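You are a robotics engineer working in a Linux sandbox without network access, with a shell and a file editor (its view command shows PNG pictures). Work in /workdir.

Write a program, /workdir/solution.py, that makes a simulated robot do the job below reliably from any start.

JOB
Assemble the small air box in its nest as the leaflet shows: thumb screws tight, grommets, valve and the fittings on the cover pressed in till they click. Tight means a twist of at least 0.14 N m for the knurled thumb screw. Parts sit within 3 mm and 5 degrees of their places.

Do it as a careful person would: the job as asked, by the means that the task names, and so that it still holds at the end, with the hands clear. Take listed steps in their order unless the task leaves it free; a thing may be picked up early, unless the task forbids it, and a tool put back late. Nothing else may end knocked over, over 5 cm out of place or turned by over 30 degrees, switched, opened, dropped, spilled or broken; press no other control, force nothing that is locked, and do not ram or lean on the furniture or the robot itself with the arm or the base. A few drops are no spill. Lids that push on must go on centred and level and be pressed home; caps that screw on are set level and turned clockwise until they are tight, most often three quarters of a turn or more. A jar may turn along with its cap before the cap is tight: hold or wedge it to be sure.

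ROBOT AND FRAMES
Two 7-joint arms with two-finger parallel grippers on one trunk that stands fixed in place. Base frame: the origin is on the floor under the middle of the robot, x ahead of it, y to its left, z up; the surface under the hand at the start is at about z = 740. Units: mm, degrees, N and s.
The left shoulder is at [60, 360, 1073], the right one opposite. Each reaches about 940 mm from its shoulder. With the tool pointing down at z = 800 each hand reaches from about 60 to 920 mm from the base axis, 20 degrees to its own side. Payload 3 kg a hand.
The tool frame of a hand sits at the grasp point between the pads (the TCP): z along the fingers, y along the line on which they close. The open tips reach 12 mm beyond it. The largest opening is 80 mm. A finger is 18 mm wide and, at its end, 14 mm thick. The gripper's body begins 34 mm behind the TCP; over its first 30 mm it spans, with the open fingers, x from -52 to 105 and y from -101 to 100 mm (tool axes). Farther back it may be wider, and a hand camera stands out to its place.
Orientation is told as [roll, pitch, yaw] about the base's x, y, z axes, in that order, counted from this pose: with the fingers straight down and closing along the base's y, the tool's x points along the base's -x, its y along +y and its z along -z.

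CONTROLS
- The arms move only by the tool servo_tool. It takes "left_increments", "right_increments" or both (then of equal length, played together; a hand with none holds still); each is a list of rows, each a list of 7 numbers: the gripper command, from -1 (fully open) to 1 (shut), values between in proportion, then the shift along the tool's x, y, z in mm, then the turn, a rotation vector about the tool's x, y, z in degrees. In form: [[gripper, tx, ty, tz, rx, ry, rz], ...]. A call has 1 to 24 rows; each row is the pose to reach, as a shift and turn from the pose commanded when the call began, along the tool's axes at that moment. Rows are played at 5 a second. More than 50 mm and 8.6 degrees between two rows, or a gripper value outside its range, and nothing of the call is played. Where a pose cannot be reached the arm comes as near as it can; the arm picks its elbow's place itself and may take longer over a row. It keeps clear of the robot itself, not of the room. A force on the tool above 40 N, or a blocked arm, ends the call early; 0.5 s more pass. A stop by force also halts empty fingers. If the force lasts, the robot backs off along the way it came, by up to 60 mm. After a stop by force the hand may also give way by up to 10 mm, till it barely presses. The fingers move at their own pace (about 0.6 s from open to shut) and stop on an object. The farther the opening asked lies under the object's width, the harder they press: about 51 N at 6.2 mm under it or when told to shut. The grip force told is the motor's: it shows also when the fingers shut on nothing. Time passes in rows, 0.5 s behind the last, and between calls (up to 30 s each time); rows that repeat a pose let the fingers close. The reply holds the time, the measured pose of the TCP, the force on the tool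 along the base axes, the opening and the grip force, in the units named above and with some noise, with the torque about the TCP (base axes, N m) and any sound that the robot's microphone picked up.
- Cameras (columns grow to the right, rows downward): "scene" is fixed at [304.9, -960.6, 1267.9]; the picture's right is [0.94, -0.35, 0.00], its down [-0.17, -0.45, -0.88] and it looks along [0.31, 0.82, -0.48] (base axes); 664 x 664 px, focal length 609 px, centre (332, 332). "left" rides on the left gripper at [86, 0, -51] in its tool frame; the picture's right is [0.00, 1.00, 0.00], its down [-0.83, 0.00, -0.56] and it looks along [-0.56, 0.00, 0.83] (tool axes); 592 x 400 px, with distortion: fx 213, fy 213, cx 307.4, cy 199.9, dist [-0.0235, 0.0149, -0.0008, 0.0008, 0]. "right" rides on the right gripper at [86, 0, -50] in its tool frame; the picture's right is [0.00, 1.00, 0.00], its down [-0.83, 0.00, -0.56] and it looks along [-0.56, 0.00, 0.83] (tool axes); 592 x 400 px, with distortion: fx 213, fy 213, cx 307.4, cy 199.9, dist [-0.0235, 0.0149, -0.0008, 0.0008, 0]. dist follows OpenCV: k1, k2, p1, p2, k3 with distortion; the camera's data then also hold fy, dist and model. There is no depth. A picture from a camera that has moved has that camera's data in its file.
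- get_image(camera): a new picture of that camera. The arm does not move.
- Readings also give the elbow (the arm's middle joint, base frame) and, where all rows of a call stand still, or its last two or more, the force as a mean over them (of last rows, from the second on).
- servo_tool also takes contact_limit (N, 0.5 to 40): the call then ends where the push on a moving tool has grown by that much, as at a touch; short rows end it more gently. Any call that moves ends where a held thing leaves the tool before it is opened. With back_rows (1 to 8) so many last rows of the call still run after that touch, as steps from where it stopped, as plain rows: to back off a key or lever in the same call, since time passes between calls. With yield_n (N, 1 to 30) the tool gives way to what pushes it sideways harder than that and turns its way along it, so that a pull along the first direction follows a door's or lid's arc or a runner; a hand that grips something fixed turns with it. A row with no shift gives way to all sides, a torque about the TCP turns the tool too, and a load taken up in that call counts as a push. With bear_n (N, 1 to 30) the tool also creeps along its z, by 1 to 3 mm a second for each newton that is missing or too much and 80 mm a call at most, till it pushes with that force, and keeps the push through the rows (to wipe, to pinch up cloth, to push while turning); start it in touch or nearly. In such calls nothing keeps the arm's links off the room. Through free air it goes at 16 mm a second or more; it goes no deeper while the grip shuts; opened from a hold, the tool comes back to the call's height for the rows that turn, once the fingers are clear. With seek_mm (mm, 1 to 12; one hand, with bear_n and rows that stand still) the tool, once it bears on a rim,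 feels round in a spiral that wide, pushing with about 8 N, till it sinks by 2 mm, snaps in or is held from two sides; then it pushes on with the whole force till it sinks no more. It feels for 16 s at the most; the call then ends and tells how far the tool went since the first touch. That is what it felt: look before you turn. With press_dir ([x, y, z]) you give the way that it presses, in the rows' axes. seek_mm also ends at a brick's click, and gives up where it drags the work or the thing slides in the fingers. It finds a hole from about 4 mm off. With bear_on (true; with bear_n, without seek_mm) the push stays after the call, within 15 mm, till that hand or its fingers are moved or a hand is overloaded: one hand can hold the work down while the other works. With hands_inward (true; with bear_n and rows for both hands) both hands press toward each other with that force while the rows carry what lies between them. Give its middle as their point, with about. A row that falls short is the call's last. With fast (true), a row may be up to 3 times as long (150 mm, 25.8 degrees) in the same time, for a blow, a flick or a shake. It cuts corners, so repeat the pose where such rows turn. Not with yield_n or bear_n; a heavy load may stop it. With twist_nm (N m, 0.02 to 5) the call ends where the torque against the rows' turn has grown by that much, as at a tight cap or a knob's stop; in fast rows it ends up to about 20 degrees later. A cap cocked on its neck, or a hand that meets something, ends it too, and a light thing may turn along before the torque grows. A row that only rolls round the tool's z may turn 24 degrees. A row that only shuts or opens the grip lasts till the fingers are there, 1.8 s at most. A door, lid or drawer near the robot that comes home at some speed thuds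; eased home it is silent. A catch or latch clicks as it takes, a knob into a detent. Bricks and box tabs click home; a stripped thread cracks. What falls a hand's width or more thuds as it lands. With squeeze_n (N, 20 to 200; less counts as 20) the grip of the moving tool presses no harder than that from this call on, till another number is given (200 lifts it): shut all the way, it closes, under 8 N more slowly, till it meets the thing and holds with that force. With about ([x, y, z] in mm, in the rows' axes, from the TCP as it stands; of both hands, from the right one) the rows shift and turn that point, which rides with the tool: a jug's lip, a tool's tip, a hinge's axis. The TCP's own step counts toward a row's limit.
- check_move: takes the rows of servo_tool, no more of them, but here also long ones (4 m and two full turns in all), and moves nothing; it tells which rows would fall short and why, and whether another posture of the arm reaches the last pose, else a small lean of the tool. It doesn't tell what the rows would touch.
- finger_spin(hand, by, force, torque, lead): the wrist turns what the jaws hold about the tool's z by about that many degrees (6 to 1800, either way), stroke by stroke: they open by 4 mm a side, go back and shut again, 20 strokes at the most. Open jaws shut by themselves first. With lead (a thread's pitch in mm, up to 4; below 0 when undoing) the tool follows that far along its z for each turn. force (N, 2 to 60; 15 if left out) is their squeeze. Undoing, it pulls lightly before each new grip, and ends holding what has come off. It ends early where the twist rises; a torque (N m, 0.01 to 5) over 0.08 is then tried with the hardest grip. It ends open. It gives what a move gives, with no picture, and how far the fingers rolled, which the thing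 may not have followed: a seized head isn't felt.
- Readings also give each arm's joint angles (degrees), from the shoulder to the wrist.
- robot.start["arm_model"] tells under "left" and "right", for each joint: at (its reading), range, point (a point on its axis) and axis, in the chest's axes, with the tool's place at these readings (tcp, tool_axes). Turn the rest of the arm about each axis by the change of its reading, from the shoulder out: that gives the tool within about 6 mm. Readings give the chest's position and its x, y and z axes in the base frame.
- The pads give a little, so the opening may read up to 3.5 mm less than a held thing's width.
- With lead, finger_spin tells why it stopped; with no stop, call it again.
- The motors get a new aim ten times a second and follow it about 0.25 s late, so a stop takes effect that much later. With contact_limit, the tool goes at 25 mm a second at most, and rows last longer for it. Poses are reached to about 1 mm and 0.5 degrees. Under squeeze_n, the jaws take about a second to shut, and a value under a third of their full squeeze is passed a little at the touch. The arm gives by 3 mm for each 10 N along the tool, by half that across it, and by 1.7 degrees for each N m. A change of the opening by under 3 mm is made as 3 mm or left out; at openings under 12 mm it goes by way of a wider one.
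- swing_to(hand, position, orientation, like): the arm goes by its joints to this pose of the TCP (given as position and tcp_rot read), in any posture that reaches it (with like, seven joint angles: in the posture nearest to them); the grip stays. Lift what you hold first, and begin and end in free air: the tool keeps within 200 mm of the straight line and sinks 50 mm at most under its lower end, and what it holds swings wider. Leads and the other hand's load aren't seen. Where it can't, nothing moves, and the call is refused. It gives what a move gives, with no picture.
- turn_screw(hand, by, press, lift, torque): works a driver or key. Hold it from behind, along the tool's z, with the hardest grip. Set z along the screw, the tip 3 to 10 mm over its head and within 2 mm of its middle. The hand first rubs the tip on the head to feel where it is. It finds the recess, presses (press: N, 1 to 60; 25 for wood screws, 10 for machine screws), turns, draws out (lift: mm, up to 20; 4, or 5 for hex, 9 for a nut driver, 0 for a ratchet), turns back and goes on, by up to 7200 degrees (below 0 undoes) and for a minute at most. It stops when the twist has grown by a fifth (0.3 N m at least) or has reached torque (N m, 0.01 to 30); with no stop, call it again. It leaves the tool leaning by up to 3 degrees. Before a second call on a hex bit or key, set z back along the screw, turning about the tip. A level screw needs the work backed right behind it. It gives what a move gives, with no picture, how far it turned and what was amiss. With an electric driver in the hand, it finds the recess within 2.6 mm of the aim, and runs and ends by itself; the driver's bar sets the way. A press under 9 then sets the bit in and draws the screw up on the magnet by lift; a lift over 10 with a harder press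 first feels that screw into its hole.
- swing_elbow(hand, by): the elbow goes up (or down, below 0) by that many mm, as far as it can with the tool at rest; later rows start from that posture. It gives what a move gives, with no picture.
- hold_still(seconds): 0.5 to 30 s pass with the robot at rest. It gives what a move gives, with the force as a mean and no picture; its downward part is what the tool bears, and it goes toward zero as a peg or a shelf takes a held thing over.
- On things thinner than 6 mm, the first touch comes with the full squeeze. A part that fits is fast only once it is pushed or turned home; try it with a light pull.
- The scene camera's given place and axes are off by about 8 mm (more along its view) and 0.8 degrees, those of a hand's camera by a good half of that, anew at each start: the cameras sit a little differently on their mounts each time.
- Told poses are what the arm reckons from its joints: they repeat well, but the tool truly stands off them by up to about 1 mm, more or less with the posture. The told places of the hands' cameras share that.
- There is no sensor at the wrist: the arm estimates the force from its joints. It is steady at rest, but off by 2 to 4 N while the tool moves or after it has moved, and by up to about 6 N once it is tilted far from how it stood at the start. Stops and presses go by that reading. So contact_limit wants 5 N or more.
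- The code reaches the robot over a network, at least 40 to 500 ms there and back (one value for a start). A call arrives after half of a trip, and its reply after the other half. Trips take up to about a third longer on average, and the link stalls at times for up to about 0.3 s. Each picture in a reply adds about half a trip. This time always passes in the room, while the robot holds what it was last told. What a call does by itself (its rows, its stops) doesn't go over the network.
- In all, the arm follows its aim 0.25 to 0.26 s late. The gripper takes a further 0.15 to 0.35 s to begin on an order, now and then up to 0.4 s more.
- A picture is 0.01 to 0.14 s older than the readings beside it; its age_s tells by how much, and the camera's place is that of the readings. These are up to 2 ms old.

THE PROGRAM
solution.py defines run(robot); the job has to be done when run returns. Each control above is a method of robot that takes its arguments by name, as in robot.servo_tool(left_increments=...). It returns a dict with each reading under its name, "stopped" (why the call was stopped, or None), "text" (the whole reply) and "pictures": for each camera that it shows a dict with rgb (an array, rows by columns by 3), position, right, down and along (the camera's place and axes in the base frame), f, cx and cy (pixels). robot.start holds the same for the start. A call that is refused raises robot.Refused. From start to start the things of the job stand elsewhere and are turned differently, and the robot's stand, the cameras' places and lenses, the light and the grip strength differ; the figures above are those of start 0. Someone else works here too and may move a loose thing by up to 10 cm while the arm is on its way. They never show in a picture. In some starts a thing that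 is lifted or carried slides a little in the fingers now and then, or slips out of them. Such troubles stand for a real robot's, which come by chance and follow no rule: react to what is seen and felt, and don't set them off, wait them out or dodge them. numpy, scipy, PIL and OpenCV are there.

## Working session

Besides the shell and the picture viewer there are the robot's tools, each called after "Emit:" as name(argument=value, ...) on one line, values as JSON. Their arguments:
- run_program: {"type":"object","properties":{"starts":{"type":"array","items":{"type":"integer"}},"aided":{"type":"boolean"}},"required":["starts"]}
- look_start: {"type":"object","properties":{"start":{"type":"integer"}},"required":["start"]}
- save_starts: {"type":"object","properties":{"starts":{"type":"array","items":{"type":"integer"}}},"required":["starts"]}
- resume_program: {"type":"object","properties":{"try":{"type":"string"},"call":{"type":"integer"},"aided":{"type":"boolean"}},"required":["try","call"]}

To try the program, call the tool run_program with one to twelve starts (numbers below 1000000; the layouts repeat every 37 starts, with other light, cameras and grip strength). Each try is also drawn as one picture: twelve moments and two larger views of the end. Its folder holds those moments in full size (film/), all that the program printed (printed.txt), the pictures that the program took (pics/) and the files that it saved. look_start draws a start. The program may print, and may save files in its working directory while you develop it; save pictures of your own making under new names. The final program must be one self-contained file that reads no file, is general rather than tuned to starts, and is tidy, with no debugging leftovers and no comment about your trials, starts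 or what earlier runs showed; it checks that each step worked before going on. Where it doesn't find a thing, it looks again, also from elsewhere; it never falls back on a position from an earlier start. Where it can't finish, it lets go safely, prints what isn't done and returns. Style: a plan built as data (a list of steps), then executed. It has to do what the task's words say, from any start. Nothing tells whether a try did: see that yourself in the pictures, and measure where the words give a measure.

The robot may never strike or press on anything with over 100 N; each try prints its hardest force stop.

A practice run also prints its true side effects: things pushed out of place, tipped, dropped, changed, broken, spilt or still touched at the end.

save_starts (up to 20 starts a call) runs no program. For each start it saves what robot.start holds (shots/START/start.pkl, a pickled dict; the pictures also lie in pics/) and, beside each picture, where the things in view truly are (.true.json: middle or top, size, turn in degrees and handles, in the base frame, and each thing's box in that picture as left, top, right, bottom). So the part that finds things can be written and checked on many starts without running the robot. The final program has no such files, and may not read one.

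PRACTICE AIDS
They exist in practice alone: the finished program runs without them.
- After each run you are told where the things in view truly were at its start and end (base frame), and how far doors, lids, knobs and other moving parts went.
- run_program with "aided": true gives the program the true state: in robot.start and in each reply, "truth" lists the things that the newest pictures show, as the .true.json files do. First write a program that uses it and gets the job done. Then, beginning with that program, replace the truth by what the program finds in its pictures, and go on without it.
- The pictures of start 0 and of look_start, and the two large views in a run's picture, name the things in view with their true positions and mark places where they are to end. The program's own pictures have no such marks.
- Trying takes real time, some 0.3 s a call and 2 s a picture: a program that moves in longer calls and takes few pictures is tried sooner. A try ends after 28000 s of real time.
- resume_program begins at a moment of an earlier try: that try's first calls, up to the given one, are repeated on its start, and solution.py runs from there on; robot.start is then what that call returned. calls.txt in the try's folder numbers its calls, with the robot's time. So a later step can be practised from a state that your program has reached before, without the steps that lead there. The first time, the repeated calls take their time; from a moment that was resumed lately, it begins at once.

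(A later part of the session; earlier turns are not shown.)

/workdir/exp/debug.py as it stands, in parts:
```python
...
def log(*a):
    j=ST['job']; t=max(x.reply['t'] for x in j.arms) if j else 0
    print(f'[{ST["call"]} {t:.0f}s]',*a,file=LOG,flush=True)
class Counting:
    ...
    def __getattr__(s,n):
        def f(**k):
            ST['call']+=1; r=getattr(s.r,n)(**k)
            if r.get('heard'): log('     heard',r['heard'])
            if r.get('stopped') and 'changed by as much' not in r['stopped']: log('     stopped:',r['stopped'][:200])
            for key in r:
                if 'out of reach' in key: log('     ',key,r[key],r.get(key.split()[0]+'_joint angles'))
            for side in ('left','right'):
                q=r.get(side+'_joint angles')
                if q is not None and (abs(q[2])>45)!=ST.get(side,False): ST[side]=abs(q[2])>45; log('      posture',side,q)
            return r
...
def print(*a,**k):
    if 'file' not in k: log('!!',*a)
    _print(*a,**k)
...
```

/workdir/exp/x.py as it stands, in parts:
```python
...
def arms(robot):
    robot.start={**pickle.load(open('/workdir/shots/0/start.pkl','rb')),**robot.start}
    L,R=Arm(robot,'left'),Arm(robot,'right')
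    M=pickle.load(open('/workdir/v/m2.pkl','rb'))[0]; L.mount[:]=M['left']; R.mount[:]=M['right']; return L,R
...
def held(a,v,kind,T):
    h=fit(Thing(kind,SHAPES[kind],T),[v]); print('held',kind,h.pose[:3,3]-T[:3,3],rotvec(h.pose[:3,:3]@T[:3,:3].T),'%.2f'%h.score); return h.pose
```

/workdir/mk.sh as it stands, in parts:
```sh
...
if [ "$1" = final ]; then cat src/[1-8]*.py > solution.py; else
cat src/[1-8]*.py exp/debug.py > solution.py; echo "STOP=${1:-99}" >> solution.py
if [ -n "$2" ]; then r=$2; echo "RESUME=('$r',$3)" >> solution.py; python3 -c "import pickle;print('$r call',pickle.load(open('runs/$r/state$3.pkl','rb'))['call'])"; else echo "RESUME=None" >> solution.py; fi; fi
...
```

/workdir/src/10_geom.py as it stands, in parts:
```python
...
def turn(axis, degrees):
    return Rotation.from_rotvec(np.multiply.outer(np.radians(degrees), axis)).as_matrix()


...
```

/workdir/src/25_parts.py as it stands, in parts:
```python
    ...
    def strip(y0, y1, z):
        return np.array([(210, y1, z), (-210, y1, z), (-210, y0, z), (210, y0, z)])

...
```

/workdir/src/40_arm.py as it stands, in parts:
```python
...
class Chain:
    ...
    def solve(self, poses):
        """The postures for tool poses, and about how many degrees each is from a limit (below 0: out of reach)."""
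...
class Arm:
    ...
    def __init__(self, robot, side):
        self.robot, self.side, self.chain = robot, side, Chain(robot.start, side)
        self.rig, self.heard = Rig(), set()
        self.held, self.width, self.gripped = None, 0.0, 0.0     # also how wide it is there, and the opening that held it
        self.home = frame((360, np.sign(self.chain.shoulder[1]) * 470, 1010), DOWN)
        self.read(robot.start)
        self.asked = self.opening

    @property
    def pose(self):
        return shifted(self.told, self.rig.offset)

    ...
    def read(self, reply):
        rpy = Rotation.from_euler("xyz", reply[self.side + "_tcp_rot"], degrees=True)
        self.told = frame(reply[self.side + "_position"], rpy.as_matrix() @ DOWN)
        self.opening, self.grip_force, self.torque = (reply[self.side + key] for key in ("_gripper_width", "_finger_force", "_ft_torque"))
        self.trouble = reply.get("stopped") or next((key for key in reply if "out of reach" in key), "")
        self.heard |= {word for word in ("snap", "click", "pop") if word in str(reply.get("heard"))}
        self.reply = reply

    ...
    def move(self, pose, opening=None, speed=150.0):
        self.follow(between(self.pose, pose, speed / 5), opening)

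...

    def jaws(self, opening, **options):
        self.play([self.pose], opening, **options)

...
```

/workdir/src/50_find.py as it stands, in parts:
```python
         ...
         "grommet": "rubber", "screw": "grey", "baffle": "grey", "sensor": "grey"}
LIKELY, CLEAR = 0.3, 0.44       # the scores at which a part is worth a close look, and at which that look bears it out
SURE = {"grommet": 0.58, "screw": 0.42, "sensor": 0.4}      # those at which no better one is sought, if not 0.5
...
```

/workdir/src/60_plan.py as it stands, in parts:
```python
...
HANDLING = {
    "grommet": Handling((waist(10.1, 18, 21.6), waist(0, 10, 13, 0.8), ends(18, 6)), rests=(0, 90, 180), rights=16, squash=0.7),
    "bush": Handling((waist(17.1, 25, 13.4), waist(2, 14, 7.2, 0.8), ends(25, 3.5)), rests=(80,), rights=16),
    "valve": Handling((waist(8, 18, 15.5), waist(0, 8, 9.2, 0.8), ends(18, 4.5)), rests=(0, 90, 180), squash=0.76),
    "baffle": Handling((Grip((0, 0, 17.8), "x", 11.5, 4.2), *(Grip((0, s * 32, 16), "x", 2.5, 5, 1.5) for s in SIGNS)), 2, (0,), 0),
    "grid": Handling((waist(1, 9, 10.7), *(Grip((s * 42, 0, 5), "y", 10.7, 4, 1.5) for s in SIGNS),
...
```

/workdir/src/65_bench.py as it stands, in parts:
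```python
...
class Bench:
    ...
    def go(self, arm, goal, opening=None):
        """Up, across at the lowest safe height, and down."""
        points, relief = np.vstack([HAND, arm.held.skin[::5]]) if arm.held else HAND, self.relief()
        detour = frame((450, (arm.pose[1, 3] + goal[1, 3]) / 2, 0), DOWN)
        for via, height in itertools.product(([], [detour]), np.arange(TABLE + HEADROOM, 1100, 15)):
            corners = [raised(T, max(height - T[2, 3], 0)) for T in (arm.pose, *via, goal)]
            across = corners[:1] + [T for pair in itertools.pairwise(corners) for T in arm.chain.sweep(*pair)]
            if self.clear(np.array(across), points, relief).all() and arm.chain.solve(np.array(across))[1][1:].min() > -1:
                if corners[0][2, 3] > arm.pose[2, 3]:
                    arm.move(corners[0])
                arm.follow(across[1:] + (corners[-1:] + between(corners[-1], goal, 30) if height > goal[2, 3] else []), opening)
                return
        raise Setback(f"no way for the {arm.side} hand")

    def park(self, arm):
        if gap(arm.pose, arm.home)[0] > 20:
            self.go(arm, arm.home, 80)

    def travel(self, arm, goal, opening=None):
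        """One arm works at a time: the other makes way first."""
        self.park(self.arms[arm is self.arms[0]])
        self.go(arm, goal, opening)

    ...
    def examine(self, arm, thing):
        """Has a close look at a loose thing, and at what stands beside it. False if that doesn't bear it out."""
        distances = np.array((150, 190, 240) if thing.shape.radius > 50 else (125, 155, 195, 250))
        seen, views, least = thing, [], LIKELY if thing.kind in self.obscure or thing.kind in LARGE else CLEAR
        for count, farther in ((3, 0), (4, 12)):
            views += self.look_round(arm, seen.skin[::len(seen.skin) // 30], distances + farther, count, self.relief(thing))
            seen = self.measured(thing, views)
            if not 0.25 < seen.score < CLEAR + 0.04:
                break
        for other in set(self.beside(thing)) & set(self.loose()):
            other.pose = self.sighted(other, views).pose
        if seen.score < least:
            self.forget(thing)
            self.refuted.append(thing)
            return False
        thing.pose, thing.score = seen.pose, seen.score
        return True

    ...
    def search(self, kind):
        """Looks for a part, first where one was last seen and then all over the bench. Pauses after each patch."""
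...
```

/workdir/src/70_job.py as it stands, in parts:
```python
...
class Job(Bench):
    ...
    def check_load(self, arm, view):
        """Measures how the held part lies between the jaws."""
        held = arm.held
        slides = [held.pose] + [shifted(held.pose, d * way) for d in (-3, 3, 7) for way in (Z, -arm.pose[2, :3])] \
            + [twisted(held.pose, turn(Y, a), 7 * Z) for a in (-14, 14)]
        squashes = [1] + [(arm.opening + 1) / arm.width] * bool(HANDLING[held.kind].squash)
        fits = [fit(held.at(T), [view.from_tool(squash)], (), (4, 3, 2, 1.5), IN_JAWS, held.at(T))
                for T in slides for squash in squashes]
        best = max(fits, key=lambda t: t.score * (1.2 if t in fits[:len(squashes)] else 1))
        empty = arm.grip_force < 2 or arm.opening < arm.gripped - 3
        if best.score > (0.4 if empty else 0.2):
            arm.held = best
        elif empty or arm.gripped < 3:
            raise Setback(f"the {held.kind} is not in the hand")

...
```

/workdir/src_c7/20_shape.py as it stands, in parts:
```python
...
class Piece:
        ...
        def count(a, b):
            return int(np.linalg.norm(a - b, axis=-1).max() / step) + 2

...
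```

Emit:
resume_program(try="027_start1", call=901)

```text
start 1: the program ran to its end; ended at 2058 s after 12 calls; force stops 0; side effects: none; picture: runs/031_start1/film.png
truly, at the start (base frame, mm): water baffle middle [697.0, -282.0, 753.0], turned 0.0 degrees; support grid middle [642.0, 303.0, 744.0], turned -72.0 degrees; small filter element middle [447.0, 255.0, 758.0], turned 63.0 degrees; small air box cover middle [424.0, -340.0, 769.0], turned 167.0 degrees; brass bush middle [755.0, 110.0, 752.0], turned -52.0 degrees; brass bush middle [436.0, 110.0, 752.0], turned -117.0 degrees; brass bush middle [777.0, -339.0, 752.0], turned 170.0 degrees; flow straightener middle [803.0, -460.0, 753.0], turned 122.0 degrees; mounting grommet middle [612.0, 115.0, 749.0], turned 20.0 degrees; mounting grommet middle [691.0, 140.0, 749.0], turned 156.0 degrees; mounting grommet middle [702.0, -26.0, 760.0], turned -90.0 degrees; knurled thumb screw middle [748.0, 22.0, 765.0], turned -90.0 degrees; knurled thumb screw middle [773.0, 216.0, 748.0], turned -115.0 degrees; knurled thumb screw middle [673.0, -72.0, 765.0], turned -109.0 degrees; knurled thumb screw middle [888.0, -347.0, 748.0], turned -46.0 degrees; drain valve middle [669.0, 201.0, 748.0], turned 11.0 degrees
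truly, at the end (base frame, mm): small air box cover middle [560.0, -51.0, 832.0], turned -90.0 degrees; brass bush middle [594.0, -169.0, 771.0], turned -39.0 degrees; brass bush middle [526.0, 68.0, 771.0], turned -65.0 degrees; flow straightener middle [803.0, -460.0, 753.0], turned 122.0 degrees; mounting grommet middle [526.0, 68.0, 766.0], turned 6.0 degrees; mounting grommet middle [594.0, -168.0, 766.0], turned -112.0 degrees; knurled thumb screw middle [483.0, -120.0, 819.0], turned 6.0 degrees; knurled thumb screw middle [483.0, 20.0, 819.0], turned -129.0 degrees; knurled thumb screw middle [637.0, 19.0, 819.0], turned -127.0 degrees; blanking bung middle [589.0, -3.0, 838.0], turned 89.0 degrees; air temperature sensor middle [613.0, -513.0, 749.0], turned -164.0 degrees; breather elbow middle [843.0, -393.0, 748.0], turned -119.0 degrees; outlet dust cap middle [720.0, -422.0, 767.0], turned 178.0 degrees; next batch carton middle [880.0, -660.0, 800.0], turned -86.0 degrees; leaflet middle [891.0, -70.0, 873.0], turned -90.0 degrees; small air box housing middle [560.0, -50.0, 775.0], turned -90.0 degrees
2.  -92. 1249.] off 187  [("right joints allow a turn about the tool's z of", [130.0, -220.0]), ('stops so far', '1, the hardest at 40 N')]
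elbow 2036 [587.5, -2.2, 972.7] [-117.7, -24.2, 148.7, 104.5, 14.8, 55.4, 9.7] [ 188.1 -208.  1332. ] off 54 right hand out of reach, approached as far as the arm can [('right hand out of reach, approached as far as the arm can', 'row 1'), ('stops so far', '1, the hardest at 40 N')]
elbow 2037 [587.4, -1.9, 972.7] [-117.6, -24.3, 148.6, 104.5, 14.9, 55.5, 9.6] [ 188.1 -208.  1332. ] off 54 right hand out of reach, approached as far as the arm can [('right hand out of reach, approached as far as the arm can', 'row 1'), ('stops so far', '1, the hardest at 40 N')]
home 2041 [358.5, -469.0, 1009.6] [-146.2, 59.7, 127.3, 160.0, -46.0, 72.8, 17.3] [-109.  -551.9 1276. ] off -238  [("right joints allow a turn about the tool's z of", [110.0, -240.0]), ('stops so far', '1, the hardest at 40 N')]
swing 2046 [359.8, -470.0, 1009.7] [-16.7, -38.1, -3.5, 163.6, -2.8, 54.3, -17.8] [ -66.1 -327.  1372.9] off -12  [('stops so far', '1, the hardest at 40 N')]
out 2049 [699.6, -398.7, 949.3] [-7.2, 23.4, 4.1, 105.1, -1.8, 51.7, -2.4] [ 259.9 -378.9 1330. ] off -7  [("right joints allow a turn about the tool's z of", [130.0, -240.0]), ('stops so far', '1, the hardest at 40 N')]
elbow down 2051 [700.0, -399.1, 950.3] [-62.6, 56.8, 76.4, 100.9, -58.3, 72.5, 29.3] [ 258.  -567.1 1230.1] off -194  [('stops so far', '1, the hardest at 40 N')]
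out 2053 [599.5, -200.4, 950.0] [-56.7, 51.2, 83.1, 118.9, -56.9, 67.2, 52.9] [ 266.9 -526.  1263. ] off -218  [("right joints allow a turn about the tool's z of", [90.0, -270.0]), ('stops so far', '1, the hardest at 40 N')]
out 2055 [700.5, -400.1, 950.4] [-62.4, 56.9, 76.4, 100.5, -58.3, 73.1, 29.0] [ 259.  -567.1 1229. ] off -194  [("right joints allow a turn about the tool's z of", [110.0, -240.0]), ('stops so far', '1, the hardest at 40 N')]
elbow 2057 [700.5, -399.1, 950.6] [-29.1, 26.3, 28.5, 104.4, -15.2, 53.3, 6.0] [ 257.9 -424.8 1324.2] off -52 right hand out of reach, approached as far as the arm can [('right hand out of reach, approached as far as the arm can', 'row 1'), ('stops so far', '1, the hardest at 40 N')]
elbow 2058 [700.4, -399.7, 950.3] [-9.8, 23.6, 6.9, 104.7, -3.5, 52.0, -1.5] [ 260.  -385.  1330.1] off -12 right hand out of reach, approached as far as the arm can [('right hand out of reach, approached as far as the arm can', 'row 1'), ('stops so far', '1, the hardest at 40 N')]
```

```bash
cd /workdir && python3 - <<'E'
def sub(f,a,b,n=1):
    s=open('src/'+f).read(); assert s.count(a)==1,(f,a,s.count(a)); open('src/'+f,'w').write(s.replace(a,b))
sub('40_arm.py','''        self.read(robot.start)
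        self.asked = self.opening
''','''        self.read(robot.start)
        self.asked, self.first_joints = self.opening, self.joints
''')
sub('40_arm.py','''        self.opening, self.grip_force, self.torque = (reply[self.side + key] for key in ("_gripper_width", "_finger_force", "_ft_torque"))
''','''        self.opening, self.grip_force, self.torque, self.elbow, self.joints = (
            reply[self.side + key] for key in ("_gripper_width", "_finger_force", "_ft_torque", "_elbow", "_joint angles"))
''')
sub('40_arm.py','''    def jaws(self''','''    def raise_elbow(self):
        """The elbow strays sideways over many moves. This brings it back up, with the tool at rest."""
        aside = turn(Z, self.chain.solve(self.pose[None])[0][0, 0]) @ Y
        for _ in range(2):
            if abs((self.elbow - self.chain.shoulder) @ aside) > 45:
                self.read(self.robot.swing_elbow(hand=self.side, by=300))

    def unwind(self):
        """At home: takes the arm back to the kind of posture that it began with."""
        self.read(self.robot.swing_to(hand=self.side, position=self.home[:3, 3].tolist(), orientation=[0, 0, 0],
                                      like=self.first_joints))

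    def jaws(self''')
sub('65_bench.py','''                    arm.move(corners[0])
''','''                    arm.move(corners[0])
                arm.raise_elbow()
''')
sub('65_bench.py','''            self.go(arm, arm.home, 80)
''','''            self.go(arm, arm.home, 80)
            if abs(arm.joints[2]) > 45:
                arm.unwind()
''')
sub('65_bench.py','''        """One arm works at a time: the other makes way first."""
        self.park(self.arms[arm is self.arms[0]])
''','''        """One arm works at a time: the other makes way first. An arm whose shoulder has wound up goes by way of home."""
        self.park(self.arms[arm is self.arms[0]])
        if abs(arm.joints[2]) > 110 and not arm.held:
            self.park(arm)
''')
sub('50_find.py','LIKELY, CLEAR = 0.3, 0.44 ','LIKELY, CLEAR = 0.3, 0.37 ')
sub('65_bench.py','if not 0.25 < seen.score < CLEAR + 0.04:','if not 0.27 < seen.score < 0.46:')
sub('70_job.py','''        squashes = [1] + [(arm.opening + 1) / arm.width] * bool(HANDLING[held.kind].squash)
''','''        squashes = [1] + [(arm.opening + 1) / arm.width] * bool(arm.width - 7 < arm.gripped and 8 < arm.opening < arm.width - 2.5)
''')
s=open('src/70_job.py').read()
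s=s.replace("bool(arm.width - 7 < arm.gripped and 8 < arm.opening < arm.width - 2.5)","bool(8 < arm.opening < arm.width - 2.5)")
open('src/70_job.py','w').write(s)
s=open('exp/debug.py').read()
s=s.replace("if 'out of reach' in key: log(","if 'out of reach' in key and n!='swing_elbow': log(").replace("(abs(q[2])>45)!=ST.get(side,False): ST[side]=abs(q[2])>45","(abs(q[2])>90)!=ST.get(side,False): ST[side]=abs(q[2])>90")
s=s.replace("            if r.get('heard')","            if n.startswith('swing'): log('     ',n)\n            if r.get('heard')")
open('exp/debug.py','w').write(s)
E
./mk.sh; cat > tools/sum.py <<'E'
import sys,glob,re
for d in sorted(glob.glob(f'/workdir/runs/{sys.argv[1]}_start*'),key=lambda d:int(d.split('start')[1])):
    s=int(d.split('start')[1]); out=[]; step=''; n=dict(peck=0,over=0,swing=0,down=0)
    try: L=open(d+'/log.txt').read().split('\n')
    except: continue
    for l in L:
        m=re.search(r'STEP (\d+) (\w+) (\w*)',l)
        if m: step=f'{m[1]}{m[3][:4]}'
        c=l[1:].split(' ')[0]
        if '!!' in l: out.append(f'{step}@{c} '+re.sub(r'^\w+: ','',l.split('!! ')[1]))
        elif 'REFUTED' in l: out.append(f'{step}@{c} REF')
        elif 'heard' in l and 'snap' not in l: out.append(f'{step}@{c} '+l.split(']')[1].strip())
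        elif 'out of reach' in l or 'left the tool' in l: out.append(f'{step}@{c} '+('reach' if 'reach' in l else 'LEFT'))
        n['over']+='look over' in l; n['swing']+='swing' in l; n['down']+='set_down' in l
    print(f'== {s} (L{s%37}) at {step} {L[-2][:14] if len(L)>1 else ""} over{n["over"]} swing{n["swing"]} down{n["down"]}:',' | '.join(out))
E
```

```text
(no output)
```

Emit:
run_program(starts=[74,77,79,81,83,90,105,110])

```text
start 74: the program ran to its end; ended at 3200 s after 1416 calls; force stops 7, the hardest at 44 N; side effects: none; picture: runs/032_start74/film.png
truly, at the start (base frame, mm): water baffle middle [625.0, -568.0, 751.0], turned -74.0 degrees; support grid middle [715.0, 354.0, 744.0], turned -97.0 degrees; small filter element middle [417.0, 272.0, 758.0], turned -96.0 degrees; small air box cover middle [539.0, -384.0, 769.0], turned 116.0 degrees; brass bush middle [491.0, -80.0, 752.0], turned 118.0 degrees; brass bush middle [933.0, -365.0, 752.0], turned 106.0 degrees; brass bush middle [645.0, -215.0, 752.0], turned 102.0 degrees; flow straightener middle [809.0, -306.0, 766.0], turned -20.0 degrees; mounting grommet middle [715.0, 353.0, 758.0], turned -49.0 degrees; mounting grommet middle [523.0, 140.0, 749.0], turned 106.0 degrees; mounting grommet middle [818.0, -208.0, 759.0], turned 173.0 degrees; knurled thumb screw middle [592.0, 156.0, 748.0], turned -2.0 degrees; knurled thumb screw middle [537.0, 214.0, 748.0], turned 150.0 degrees; knurled thumb screw middle [715.0, -87.0, 751.0], turned 80.0 degrees; knurled thumb screw middle [798.0, -122.0, 765.0], turned -90.0 degrees; drain valve middle [625.0, 108.0, 749.0], turned -91.0 degrees
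truly, at the end (base frame, mm): small air box cover middle [611.0, -50.0, 832.0], turned -90.0 degrees; brass bush middle [621.0, -157.0, 760.0], turned -75.0 degrees; brass bush middle [520.0, -224.0, 746.0], turned -44.0 degrees; brass bush middle [576.0, 68.0, 771.0], turned -24.0 degrees; flow straightener middle [611.0, -96.0, 860.0], turned 10.0 degrees; mounting grommet middle [577.0, -168.0, 767.0], turned -125.0 degrees; mounting grommet middle [576.0, 68.0, 766.0], turned 41.0 degrees; mounting grommet middle [716.0, -128.0, 749.0], turned -162.0 degrees; knurled thumb screw middle [533.0, -120.0, 819.0], turned 58.0 degrees; knurled thumb screw middle [533.0, 20.0, 819.0], turned -126.0 degrees; knurled thumb screw middle [687.0, 20.0, 819.0], turned -90.0 degrees; knurled thumb screw middle [687.0, -120.0, 819.0], turned 85.0 degrees; blanking bung middle [639.0, -2.0, 837.0], turned -110.0 degrees; air temperature sensor middle [586.0, -38.0, 839.0], turned -90.0 degrees; breather elbow middle [586.0, 16.0, 843.0], turned -85.0 degrees; outlet dust cap middle [611.0, -96.0, 864.0], turned -21.0 degrees
fit_part: the grommet is not where it was set down
DONE t=3199 cpu=119 mem=332

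start 77: the program ran to its end; ended at 12239 s after 7183 calls; force stops 3, the hardest at 42 N; side effects: none; picture: runs/032_start77/film.png
truly, at the start (base frame, mm): water baffle middle [747.0, -132.0, 753.0], turned 0.0 degrees; support grid middle [876.0, 432.0, 744.0], turned 82.0 degrees; small filter element middle [539.0, 350.0, 758.0], turned -92.0 degrees; small air box cover middle [445.0, -274.0, 769.0], turned 71.0 degrees; brass bush middle [714.0, -87.0, 752.0], turned 27.0 degrees; brass bush middle [730.0, -50.0, 755.0], turned -165.0 degrees; brass bush middle [723.0, 1.0, 755.0], turned 88.0 degrees; flow straightener middle [786.0, -278.0, 766.0], turned -38.0 degrees; mounting grommet middle [497.0, 148.0, 749.0], turned 83.0 degrees; mounting grommet middle [734.0, 357.0, 749.0], turned 44.0 degrees; mounting grommet middle [855.0, 340.0, 749.0], turned -180.0 degrees; knurled thumb screw middle [803.0, 259.0, 748.0], turned 24.0 degrees; knurled thumb screw middle [798.0, 124.0, 765.0], turned -90.0 degrees; knurled thumb screw middle [905.0, -169.0, 748.0], turned -40.0 degrees; knurled thumb screw middle [798.0, 28.0, 765.0], turned -90.0 degrees; drain valve middle [748.0, 458.0, 749.0], turned 96.0 degrees
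truly, at the end (base frame, mm): small filter element middle [610.0, 98.0, 802.0], turned -90.0 degrees; small air box cover middle [611.0, 97.0, 832.0], turned -90.0 degrees; brass bush middle [544.0, 205.0, 758.0], turned -37.0 degrees; brass bush middle [645.0, -19.0, 771.0], turned 9.0 degrees; brass bush middle [577.0, -19.0, 771.0], turned -44.0 degrees; flow straightener middle [786.0, -278.0, 766.0], turned -38.0 degrees; mounting grommet middle [543.0, 212.0, 760.0], turned -148.0 degrees; mounting grommet middle [576.0, -19.0, 766.0], turned -22.0 degrees; mounting grommet middle [644.0, -18.0, 766.0], turned -21.0 degrees; knurled thumb screw middle [803.0, 259.0, 748.0], turned 24.0 degrees; knurled thumb screw middle [798.0, 124.0, 765.0], turned -90.0 degrees; knurled thumb screw middle [905.0, -169.0, 748.0], turned -40.0 degrees; knurled thumb screw middle [798.0, 28.0, 765.0], turned -90.0 degrees; blanking bung middle [795.0, -56.0, 750.0], turned -103.0 degrees; air temperature sensor middle [786.0, -98.0, 755.0], turned -90.0 degrees; breather elbow middle [795.0, -146.0, 759.0], turned -90.0 degrees
fit_part: the grid can't be fitted with this grasp
press: the bush does not sit as deep as it should
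fit_part: no bush is to be seen
fit_part: no bush is to be seen
fit_part: no bush is to be seen
fit_part: no bush is to be seen
fit_part: no bush is to be seen
fit_part: no bush is to be seen
fit_part: no bush is to be seen
fit_part: no bush is to be seen
fit_part: no bush is to be seen
FAILED at 7 t=12239 cpu=475 mem=338

start 79: the program ran to its end; ended at 3077 s after 1795 calls; force stops 5, the hardest at 41 N; side effects: none; picture: runs/032_start79/film.png
truly, at the start (base frame, mm): water baffle middle [925.0, -331.0, 751.0], turned -1.0 degrees; support grid middle [733.0, 405.0, 744.0], turned -161.0 degrees; small filter element middle [542.0, 282.0, 758.0], turned 89.0 degrees; small air box cover middle [474.0, -317.0, 769.0], turned -138.0 degrees; brass bush middle [717.0, 249.0, 752.0], turned 27.0 degrees; brass bush middle [592.0, -158.0, 752.0], turned 129.0 degrees; brass bush middle [676.0, -161.0, 752.0], turned 112.0 degrees; flow straightener middle [781.0, -320.0, 766.0], turned -90.0 degrees; mounting grommet middle [750.0, 381.0, 749.0], turned 124.0 degrees; mounting grommet middle [728.0, 297.0, 749.0], turned -116.0 degrees; mounting grommet middle [804.0, -157.0, 752.0], turned 7.0 degrees; knurled thumb screw middle [678.0, 173.0, 748.0], turned -66.0 degrees; knurled thumb screw middle [655.0, -212.0, 748.0], turned 63.0 degrees; knurled thumb screw middle [798.0, -24.0, 765.0], turned -90.0 degrees; knurled thumb screw middle [836.0, -230.0, 748.0], turned 57.0 degrees; drain valve middle [718.0, 317.0, 752.0], turned -165.0 degrees
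truly, at the end (base frame, mm): water baffle middle [925.0, -331.0, 751.0], turned -1.0 degrees; support grid middle [733.0, 405.0, 744.0], turned -161.0 degrees; small filter element middle [542.0, 282.0, 758.0], turned 89.0 degrees; small air box cover middle [474.0, -317.0, 769.0], turned -138.0 degrees; brass bush middle [717.0, 249.0, 752.0], turned 27.0 degrees; brass bush middle [592.0, -158.0, 752.0], turned 129.0 degrees; brass bush middle [688.0, -169.0, 746.0], turned 43.0 degrees; flow straightener middle [781.0, -320.0, 766.0], turned -90.0 degrees; mounting grommet middle [670.0, -157.0, 750.0], turned -174.0 degrees; mounting grommet middle [577.0, 117.0, 762.0], turned 160.0 degrees; knurled thumb screw middle [678.0, 173.0, 748.0], turned -65.0 degrees; knurled thumb screw middle [655.0, -212.0, 748.0], turned 63.0 degrees; knurled thumb screw middle [798.0, -24.0, 765.0], turned -90.0 degrees; knurled thumb screw middle [836.0, -230.0, 748.0], turned 57.0 degrees; drain valve middle [719.0, 313.0, 749.0], turned -160.0 degrees; blanking bung middle [780.0, -273.0, 764.0], turned 0.0 degrees
fit_part: the left arm stopped: stopped in row 10 (left hand): the held thing left the tool; the commanded pose is now the measured one
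fit_part: the jaws did not close on the grommet as planned
fit_part: the grommet has moved
fit_part: the grommet has moved
press: the grommet does not sit as deep as it should
fit_part: the left arm stopped: stopped in row 2 (left hand): the held thing left the tool; the commanded pose is now the measured one
press: the grommet does not sit as deep as it should
fit_part: the jaws did not close on the grommet as planned
fit_part: the grommet is not in the hand
fit_part: the grommet does not go in
press: the grommet does not sit as deep as it should
fit_part: the left arm stopped: stopped in row 24 (left hand): the held thing left the tool; the commanded pose is now the measured one
fit_part: the grommet does not go in
fit_part: the hand met something on its way to the grommet
press: the grommet does not sit as deep as it should
fit_part: the hand met something on its way to the grommet
fit_part: the grommet has moved
fit_part: the grommet has moved
FAILED at 1 t=2988 cpu=287 mem=340

start 81: the program ran to its end; ended at 10984 s after 7418 calls; force stops 1, the hardest at 44 N; side effects: none; picture: runs/032_start81/film.png
truly, at the start (base frame, mm): water baffle middle [674.0, -508.0, 751.0], turned -111.0 degrees; support grid middle [700.0, 287.0, 744.0], turned 173.0 degrees; small filter element middle [484.0, 311.0, 758.0], turned 71.0 degrees; small air box cover middle [465.0, -351.0, 769.0], turned -76.0 degrees; brass bush middle [403.0, -65.0, 752.0], turned -28.0 degrees; brass bush middle [873.0, -359.0, 752.0], turned 104.0 degrees; brass bush middle [796.0, -287.0, 752.0], turned 17.0 degrees; flow straightener middle [665.0, -304.0, 761.0], turned -99.0 degrees; mounting grommet middle [645.0, -4.0, 753.0], turned -61.0 degrees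; mounting grommet middle [681.0, 260.0, 750.0], turned 58.0 degrees; mounting grommet middle [643.0, 116.0, 749.0], turned 6.0 degrees; knurled thumb screw middle [743.0, 106.0, 751.0], turned -15.0 degrees; knurled thumb screw middle [557.0, 153.0, 751.0], turned 44.0 degrees; knurled thumb screw middle [748.0, -74.0, 765.0], turned -90.0 degrees; knurled thumb screw middle [844.0, -288.0, 751.0], turned -106.0 degrees; drain valve middle [703.0, -204.0, 748.0], turned 118.0 degrees
truly, at the end (base frame, mm): water baffle middle [612.0, -406.0, 745.0], turned -117.0 degrees; support grid middle [700.0, 287.0, 744.0], turned 173.0 degrees; small filter element middle [484.0, 311.0, 758.0], turned 71.0 degrees; small air box cover middle [465.0, -351.0, 769.0], turned -76.0 degrees; brass bush middle [526.0, -167.0, 771.0], turned 146.0 degrees; flow straightener middle [665.0, -304.0, 761.0], turned -99.0 degrees; mounting grommet middle [596.0, -161.0, 778.0], turned 179.0 degrees; mounting grommet middle [526.0, -168.0, 766.0], turned -142.0 degrees; knurled thumb screw middle [743.0, 106.0, 751.0], turned -15.0 degrees; knurled thumb screw middle [557.0, 153.0, 751.0], turned 44.0 degrees; knurled thumb screw middle [748.0, -74.0, 765.0], turned -90.0 degrees; knurled thumb screw middle [844.0, -288.0, 751.0], turned -106.0 degrees; blanking bung middle [711.0, -384.0, 763.0], turned 67.0 degrees; breather elbow middle [745.0, -296.0, 759.0], turned -90.0 degrees; outlet dust cap middle [789.0, -449.0, 761.0], turned 42.0 degrees
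fit_part: the right arm stopped: stopped in row 1 (right hand): the held thing left the tool; the commanded pose is now the measured one
fit_part: the right arm stopped: stopped in row 4 (right hand): the held thing left the tool; the commanded pose is now the measured one
fit_part: the baffle has moved
fit_part: the jaws did not close on the baffle as planned
fit_part: the jaws did not close on the baffle as planned
press: the bush does not sit as deep as it should
fit_part: no bush is to be seen
fit_part: no bush is to be seen
fit_part: no bush is to be seen
fit_part: no bush is to be seen
fit_part: no bush is to be seen
fit_part: no bush is to be seen
fit_part: no bush is to be seen
fit_part: no bush is to be seen
fit_part: no bush is to be seen
FAILED at 7 t=10984 cpu=644 mem=328

start 83: the program ran to its end; ended at 3332 s after 1665 calls; force stops 0; side effects: none; picture: runs/032_start83/film.png
truly, at the start (base frame, mm): water baffle middle [697.0, -282.0, 753.0], turned 0.0 degrees; support grid middle [629.0, 250.0, 744.0], turned -81.0 degrees; small filter element middle [440.0, 217.0, 758.0], turned -72.0 degrees; small air box cover middle [428.0, -382.0, 769.0], turned -165.0 degrees; brass bush middle [739.0, 165.0, 752.0], turned 130.0 degrees; brass bush middle [787.0, 51.0, 746.0], turned 65.0 degrees; brass bush middle [702.0, -170.0, 755.0], turned -90.0 degrees; flow straightener middle [758.0, -297.0, 766.0], turned -105.0 degrees; mounting grommet middle [634.0, 298.0, 749.0], turned 29.0 degrees; mounting grommet middle [720.0, 268.0, 749.0], turned -129.0 degrees; mounting grommet middle [731.0, 214.0, 749.0], turned 151.0 degrees; knurled thumb screw middle [748.0, 22.0, 765.0], turned -90.0 degrees; knurled thumb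 screw middle [748.0, -26.0, 765.0], turned -90.0 degrees; knurled thumb screw middle [645.0, 125.0, 748.0], turned 142.0 degrees; knurled thumb screw middle [668.0, -228.0, 751.0], turned 71.0 degrees; drain valve middle [598.0, 244.0, 748.0], turned -82.0 degrees
truly, at the end (base frame, mm): small filter element middle [560.0, -50.0, 802.0], turned -90.0 degrees; small air box cover middle [560.0, -49.0, 832.0], turned -90.0 degrees; brass bush middle [526.0, 68.0, 771.0], turned 35.0 degrees; brass bush middle [595.0, -168.0, 771.0], turned -136.0 degrees; brass bush middle [526.0, -168.0, 771.0], turned -73.0 degrees; mounting grommet middle [595.0, -168.0, 766.0], turned 115.0 degrees; mounting grommet middle [526.0, 68.0, 766.0], turned 112.0 degrees; mounting grommet middle [527.0, -168.0, 766.0], turned 111.0 degrees; knurled thumb screw middle [637.0, -119.0, 819.0], turned 91.0 degrees; knurled thumb screw middle [483.0, 20.0, 819.0], turned -178.0 degrees; knurled thumb screw middle [637.0, 21.0, 819.0], turned -94.0 degrees; knurled thumb screw middle [483.0, -120.0, 819.0], turned -62.0 degrees; blanking bung middle [588.0, -1.0, 837.0], turned 62.0 degrees; air temperature sensor middle [535.0, -37.0, 839.0], turned -90.0 degrees; breather elbow middle [536.0, 17.0, 843.0], turned -88.0 degrees; outlet dust cap middle [560.0, -95.0, 864.0], turned -52.0 degrees
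fit_part: the valve has moved
fit_part: the elbow can't be fitted with this grasp
fit_part: the elbow can't be fitted with this grasp
DONE t=3332 cpu=174 mem=324

start 90: the program ran to its end; ended at 2810 s after 1419 calls; force stops 1, the hardest at 41 N; side effects: none; picture: runs/032_start90/film.png
truly, at the start (base frame, mm): water baffle middle [925.0, -171.0, 751.0], turned 44.0 degrees; support grid middle [804.0, 464.0, 744.0], turned 2.0 degrees; small filter element middle [605.0, 412.0, 758.0], turned -85.0 degrees; small air box cover middle [526.0, -154.0, 769.0], turned 178.0 degrees; brass bush middle [752.0, 76.0, 755.0], turned -90.0 degrees; brass bush middle [752.0, 28.0, 755.0], turned -90.0 degrees; brass bush middle [677.0, -288.0, 752.0], turned -52.0 degrees; flow straightener middle [854.0, -265.0, 753.0], turned -95.0 degrees; mounting grommet middle [498.0, 341.0, 749.0], turned 59.0 degrees; mounting grommet middle [780.0, 397.0, 749.0], turned -103.0 degrees; mounting grommet middle [707.0, 329.0, 749.0], turned -27.0 degrees; knurled thumb screw middle [793.0, 288.0, 748.0], turned -23.0 degrees; knurled thumb screw middle [717.0, 196.0, 748.0], turned 118.0 degrees; knurled thumb screw middle [735.0, -58.0, 751.0], turned 83.0 degrees; knurled thumb screw middle [789.0, -61.0, 757.0], turned 135.0 degrees; drain valve middle [698.0, 445.0, 748.0], turned 98.0 degrees
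truly, at the end (base frame, mm): small filter element middle [609.0, 100.0, 802.0], turned -90.0 degrees; small air box cover middle [610.0, 99.0, 832.0], turned -90.0 degrees; brass bush middle [576.0, -19.0, 771.0], turned 165.0 degrees; brass bush middle [644.0, -19.0, 771.0], turned 120.0 degrees; brass bush middle [576.0, 217.0, 771.0], turned -37.0 degrees; flow straightener middle [854.0, -265.0, 753.0], turned -95.0 degrees; mounting grommet middle [576.0, 217.0, 766.0], turned -180.0 degrees; mounting grommet middle [576.0, -19.0, 766.0], turned 157.0 degrees; mounting grommet middle [644.0, -19.0, 766.0], turned -159.0 degrees; knurled thumb screw middle [687.0, 29.0, 819.0], turned -150.0 degrees; knurled thumb screw middle [716.0, 38.0, 751.0], turned -166.0 degrees; knurled thumb screw middle [533.0, 29.0, 819.0], turned 114.0 degrees; knurled thumb screw middle [533.0, 169.0, 819.0], turned 14.0 degrees; blanking bung middle [696.0, 277.0, 750.0], turned 124.0 degrees; air temperature sensor middle [786.0, -99.0, 755.0], turned -82.0 degrees; breather elbow middle [795.0, -146.0, 759.0], turned -90.0 degrees
fit_part: the left arm stopped: stopped in row 1 (left hand): the held thing left the tool; the commanded pose is now the measured one
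run_down: no way for the right hand
run_down: no way for the right hand
run_down: no way for the right hand
run_down: no way for the right hand
run_down: no way for the right hand
run_down: no way for the right hand
run_down: no way for the right hand
run_down: no way for the right hand
run_down: no way for the right hand
run_down: no way for the right hand
FAILED at 26 t=2810 cpu=156 mem=331

start 105: the program ran to its end; ended at 11684 s after 6682 calls; force stops 0; side effects: none; picture: runs/032_start105/film.png
truly, at the start (base frame, mm): water baffle middle [914.0, -357.0, 751.0], turned 104.0 degrees; support grid middle [710.0, 233.0, 744.0], turned -96.0 degrees; small filter element middle [522.0, 251.0, 758.0], turned 56.0 degrees; small air box cover middle [507.0, -397.0, 769.0], turned 164.0 degrees; brass bush middle [752.0, -74.0, 755.0], turned -90.0 degrees; brass bush middle [470.0, -83.0, 752.0], turned 95.0 degrees; brass bush middle [722.0, -256.0, 752.0], turned 52.0 degrees; flow straightener middle [690.0, -329.0, 753.0], turned 121.0 degrees; mounting grommet middle [801.0, 243.0, 749.0], turned 0.0 degrees; mounting grommet middle [717.0, 316.0, 758.0], turned -15.0 degrees; mounting grommet middle [795.0, 134.0, 749.0], turned 16.0 degrees; knurled thumb screw middle [667.0, -238.0, 748.0], turned -71.0 degrees; knurled thumb screw middle [711.0, -125.0, 751.0], turned -100.0 degrees; knurled thumb screw middle [818.0, 187.0, 751.0], turned -34.0 degrees; knurled thumb screw middle [709.0, -383.0, 751.0], turned -112.0 degrees; drain valve middle [745.0, 184.0, 748.0], turned -80.0 degrees
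truly, at the end (base frame, mm): small air box cover middle [610.0, -51.0, 832.0], turned -90.0 degrees; brass bush middle [644.0, -168.0, 771.0], turned -110.0 degrees; brass bush middle [576.0, -168.0, 772.0], turned 169.0 degrees; brass bush middle [635.0, 85.0, 758.0], turned -117.0 degrees; flow straightener middle [690.0, -329.0, 753.0], turned 121.0 degrees; mounting grommet middle [576.0, -168.0, 767.0], turned 83.0 degrees; mounting grommet middle [641.0, 87.0, 760.0], turned 82.0 degrees; mounting grommet middle [644.0, -168.0, 766.0], turned -22.0 degrees; knurled thumb screw middle [687.0, -120.0, 824.0], turned -51.0 degrees; knurled thumb screw middle [711.0, -125.0, 751.0], turned -100.0 degrees; knurled thumb screw middle [818.0, 187.0, 751.0], turned -34.0 degrees; knurled thumb screw middle [709.0, -383.0, 751.0], turned -112.0 degrees; blanking bung middle [747.0, 156.0, 749.0], turned -28.0 degrees; air temperature sensor middle [664.0, -466.0, 749.0], turned 143.0 degrees; breather elbow middle [918.0, -478.0, 748.0], turned 13.0 degrees; outlet dust cap middle [767.0, -512.0, 754.0], turned 31.0 degrees
fit_part: the jaws did not close on the valve as planned
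fit_part: the valve can't be fitted with this grasp
fit_part: the filter can't be fitted with this grasp
press: the bush does not sit as deep as it should
fit_part: no bush is to be seen
fit_part: no bush is to be seen
fit_part: no bush is to be seen
fit_part: no bush is to be seen
fit_part: no bush is to be seen
fit_part: no bush is to be seen
fit_part: no bush is to be seen
fit_part: no bush is to be seen
fit_part: no bush is to be seen
FAILED at 7 t=11684 cpu=496 mem=328

start 110: the program ran to its end; ended at 6338 s after 3603 calls; force stops 2, the hardest at 40 N; side effects: none; picture: runs/032_start110/film.png
truly, at the start (base frame, mm): water baffle middle [697.0, -232.0, 753.0], turned 0.0 degrees; support grid middle [704.0, 312.0, 744.0], turned -5.0 degrees; small filter element middle [420.0, 266.0, 758.0], turned -138.0 degrees; small air box cover middle [363.0, -287.0, 769.0], turned -115.0 degrees; brass bush middle [666.0, -50.0, 752.0], turned -176.0 degrees; brass bush middle [702.0, -72.0, 755.0], turned -90.0 degrees; brass bush middle [711.0, -160.0, 752.0], turned 42.0 degrees; flow straightener middle [714.0, -340.0, 766.0], turned -153.0 degrees; mounting grommet middle [608.0, 188.0, 749.0], turned -58.0 degrees; mounting grommet middle [663.0, 278.0, 749.0], turned -77.0 degrees; mounting grommet middle [615.0, -218.0, 749.0], turned 103.0 degrees; knurled thumb screw middle [743.0, 180.0, 748.0], turned -127.0 degrees; knurled thumb screw middle [748.0, 24.0, 765.0], turned -90.0 degrees; knurled thumb screw middle [751.0, -168.0, 760.0], turned -177.0 degrees; knurled thumb screw middle [889.0, -242.0, 751.0], turned 177.0 degrees; drain valve middle [663.0, 186.0, 749.0], turned -179.0 degrees
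truly, at the end (base frame, mm): small filter element middle [560.0, -1.0, 802.0], turned -90.0 degrees; small air box cover middle [560.0, -1.0, 832.0], turned -90.0 degrees; brass bush middle [473.0, 133.0, 748.0], turned -14.0 degrees; brass bush middle [526.0, -119.0, 771.0], turned -61.0 degrees; brass bush middle [594.0, -118.0, 771.0], turned 113.0 degrees; flow straightener middle [714.0, -340.0, 766.0], turned -153.0 degrees; mounting grommet middle [476.0, 148.0, 750.0], turned -44.0 degrees; mounting grommet middle [526.0, -119.0, 766.0], turned -95.0 degrees; mounting grommet middle [594.0, -118.0, 766.0], turned 63.0 degrees; knurled thumb screw middle [483.0, 69.0, 819.0], turned -82.0 degrees; knurled thumb screw middle [637.0, -70.0, 819.0], turned -28.0 degrees; knurled thumb screw middle [470.0, 71.0, 761.0], turned 168.0 degrees; knurled thumb screw middle [483.0, -71.0, 819.0], turned 71.0 degrees; blanking bung middle [748.0, -120.0, 761.0], turned -90.0 degrees; air temperature sensor middle [878.0, -302.0, 749.0], turned -130.0 degrees; breather elbow middle [789.0, -332.0, 748.0], turned 81.0 degrees
fit_part: the grommet has moved
fit_part: the valve can't be fitted with this grasp
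run_down: a screw does not stand in its hole
press: the bush does not sit as deep as it should
fit_part: no bush is to be seen
fit_part: the hand met something on its way to the bush
fit_part: the hand met something on its way to the bush
fit_part: the jaws did not close on the bush as planned
fit_part: the hand met something on its way to the bush
fit_part: the hand met something on its way to the bush
fit_part: no bush is to be seen
fit_part: the hand met something on its way to the bush
fit_part: the hand met something on its way to the bush
FAILED at 7 t=6338 cpu=379 mem=328
```

```bash
cd /workdir
python3 tools/sum.py 032 | sed 's/stopped in row [0-9]* ([a-z]* hand): //g; s/; the commanded pose is now the measured one//g; s/| [0-9a-z]*@[0-9]* REF //g' | cut -c1-1100
```

```text
== 74 (L0) at 41 [1416 3199s] ! over3 swing144 down3: 5grom@232 REF | 5grom@232 the grommet is not where it was set down | 30scre@1118 heard pop | 30scre@1119 heard pop | 10bush@1134 heard pop | 41@1416 DONE t=3199 cpu=119 mem=332
== 77 (L3) at 7bush [7183 12239s]  over289 swing1351 down1: 16grid@463 the grid can't be fitted with this grasp | 18cove@668 heard pop | 8bush@753 the bush does not sit as deep as it should | 7bush@1492 no bush is to be seen | 7bush@2199 no bush is to be seen | 7bush@2915 no bush is to be seen | 7bush@3621 no bush is to be seen | 7bush@4348 no bush is to be seen | 7bush@5058 no bush is to be seen | 7bush@5780 no bush is to be seen | 7bush@6486 no bush is to be seen | 7bush@7181 no bush is to be seen | 7bush@7183 FAILED at 7 t=12239 cpu=475 mem=338
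== 79 (L5) at 1grom [1795 3077s] ! over30 swing254 down6: 3grom@161 LEFT | 3grom@161 the left arm stopped: the held thing left the tool | 3grom@185 LEFT | 5grom@393 the jaws did not close on the grommet as planned | 5grom@423 the grommet has moved | 5grom@450 the grommet has moved | 5grom@684 heard pop | 2grom@698 the grommet does not sit as deep as it should | 1grom@729 LEFT | 1grom@729 the left arm stopped: the held thing left the tool | 1grom@929 heard pop | 4grom@955 the grommet does not sit as deep as it should | 3grom@989 the jaws did not close on the grommet as planned | 3grom@1023 the grommet is not in the hand | 3grom@1246 heard pop | 3grom@1379 the grommet does not go in | 2grom@1394 the grommet does not sit as deep as it should | 1grom@1468 LEFT | 1grom@1468 the left arm stopped: the held thing left the tool | 1grom@1630 the grommet does not go in | 1grom@1652 the hand met something on its way to the grommet | 1grom@1674 LEFT | 2grom@1745 the grommet does not sit as deep as it should | 1grom@1764 the hand met something on its way to the grommet | 1grom@1778 the grommet has
== 81 (L7) at 7bush [7418 10984s]  over314 swing1267 down4: 5grom@271 LEFT | 5grom@271 the right arm stopped: the held thing left the tool | 13baff@481 LEFT | 13baff@481 the right arm stopped: the held thing left the tool | 13baff@1114 the baffle has moved | 13baff@1137 the jaws did not close on the baffle as planned | 13baff@1201 heard pop, pop | 13baff@1202 the jaws did not close on the baffle as planned | 8bush@1207 the bush does not sit as deep as it should | 7bush@1912 no bush is to be seen | 7bush@2605 no bush is to be seen | 7bush@3292 no bush is to be seen | 7bush@3985 no bush is to be seen | 7bush@4667 no bush is to be seen | 7bush@5350 no bush is to be seen | 7bush@6049 no bush is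 to be seen | 7bush@6736 no bush is to be seen | 7bush@7416 no bush is to be seen | 7bush@7418 FAILED at 7 t=10984 cpu=644 mem=328
== 83 (L9) at 41 [1665 3332s] ! over19 swing185 down7: 3grom@163 LEFT | 14valv@528 the valve has moved | 33elbo@1466 the elbow can't be fitted with this grasp | 33elbo@1494 the elbow can't be fitted with this grasp | 41@1665 DONE t=3332 cpu=174 mem=324
== 90 (L16) at 26scre [1419 2810s] ! over13 swing127 down7: 3grom@163 LEFT | 3grom@163 the left arm stopped: the held thing left the tool | 5grom@292 LEFT | 26scre@1417 no way for the right hand | 26scre@1418 no way for the right hand | 26scre@1418 no way for the right hand | 26scre@1418 no way for the right hand | 26scre@1418 no way for the right hand | 26scre@1418 no way for the right hand | 26scre@1418 no way for the right hand | 26scre@1418 no way for the right hand | 26scre@1418 no way for the right hand | 26scre@1418 no way for the right hand | 26scre@1419 FAILED at 26 t=2810 cpu=156 mem=331
== 105 (L31) at 7bush [6682 11684s]  over289 swing958 down6: 14valv@515 the jaws did not close on the valve as planned | 14valv@592 the valve can't be fitted with this grasp | 17filt@728 the filter can't be fitted with this grasp | 19scre@941 heard pop | 19scre@942 heard pop | 8bush@948 the bush does not sit as deep as it should | 7bush@1634 no bush is to be seen | 7bush@2261 no bush is to be seen | 7bush@2883 no bush is to be seen | 7bush@3514 no bush is to be seen | 7bush@4155 no bush is to be seen | 7bush@4779 no bush is to be seen | 7bush@5413 no bush is to be seen | 7bush@6052 no bush is to be seen | 7bush@6680 no bush is to be seen | 7bush@6682 FAILED at 7 t=11684 cpu=496 mem=328
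== 110 (L36) at 7bush [3603 6338s] ! over106 swing535 down2: 1grom@117 the grommet has moved | 14valv@476 the valve can't be fitted with this grasp | 21scre@802 heard thud | 22scre@813 a screw does not stand in its hole | 23scre@998 heard pop | 24scre@1024 heard pop | 8bush@1031 the bush does not sit as deep as it should | 7bush@1758 no bush is to be seen | 7bush@1842 the hand met something on its way to the bush | 7bush@2293 the hand met something on its way to the bush | 7bush@2333 the jaws did not close on the bush as planned | 7bush@2418 the hand met something on its way to the bush | 7bush@2451 the hand met something on its way to the bush | 7bush@3157 no bush is to be seen | 7bush@3562 the hand met something on its way to the bush | 7bush@3599 the hand met something on its way to the bush | 7bush@3603 FAILED at 7 t=6338 cpu=379 mem=328
```

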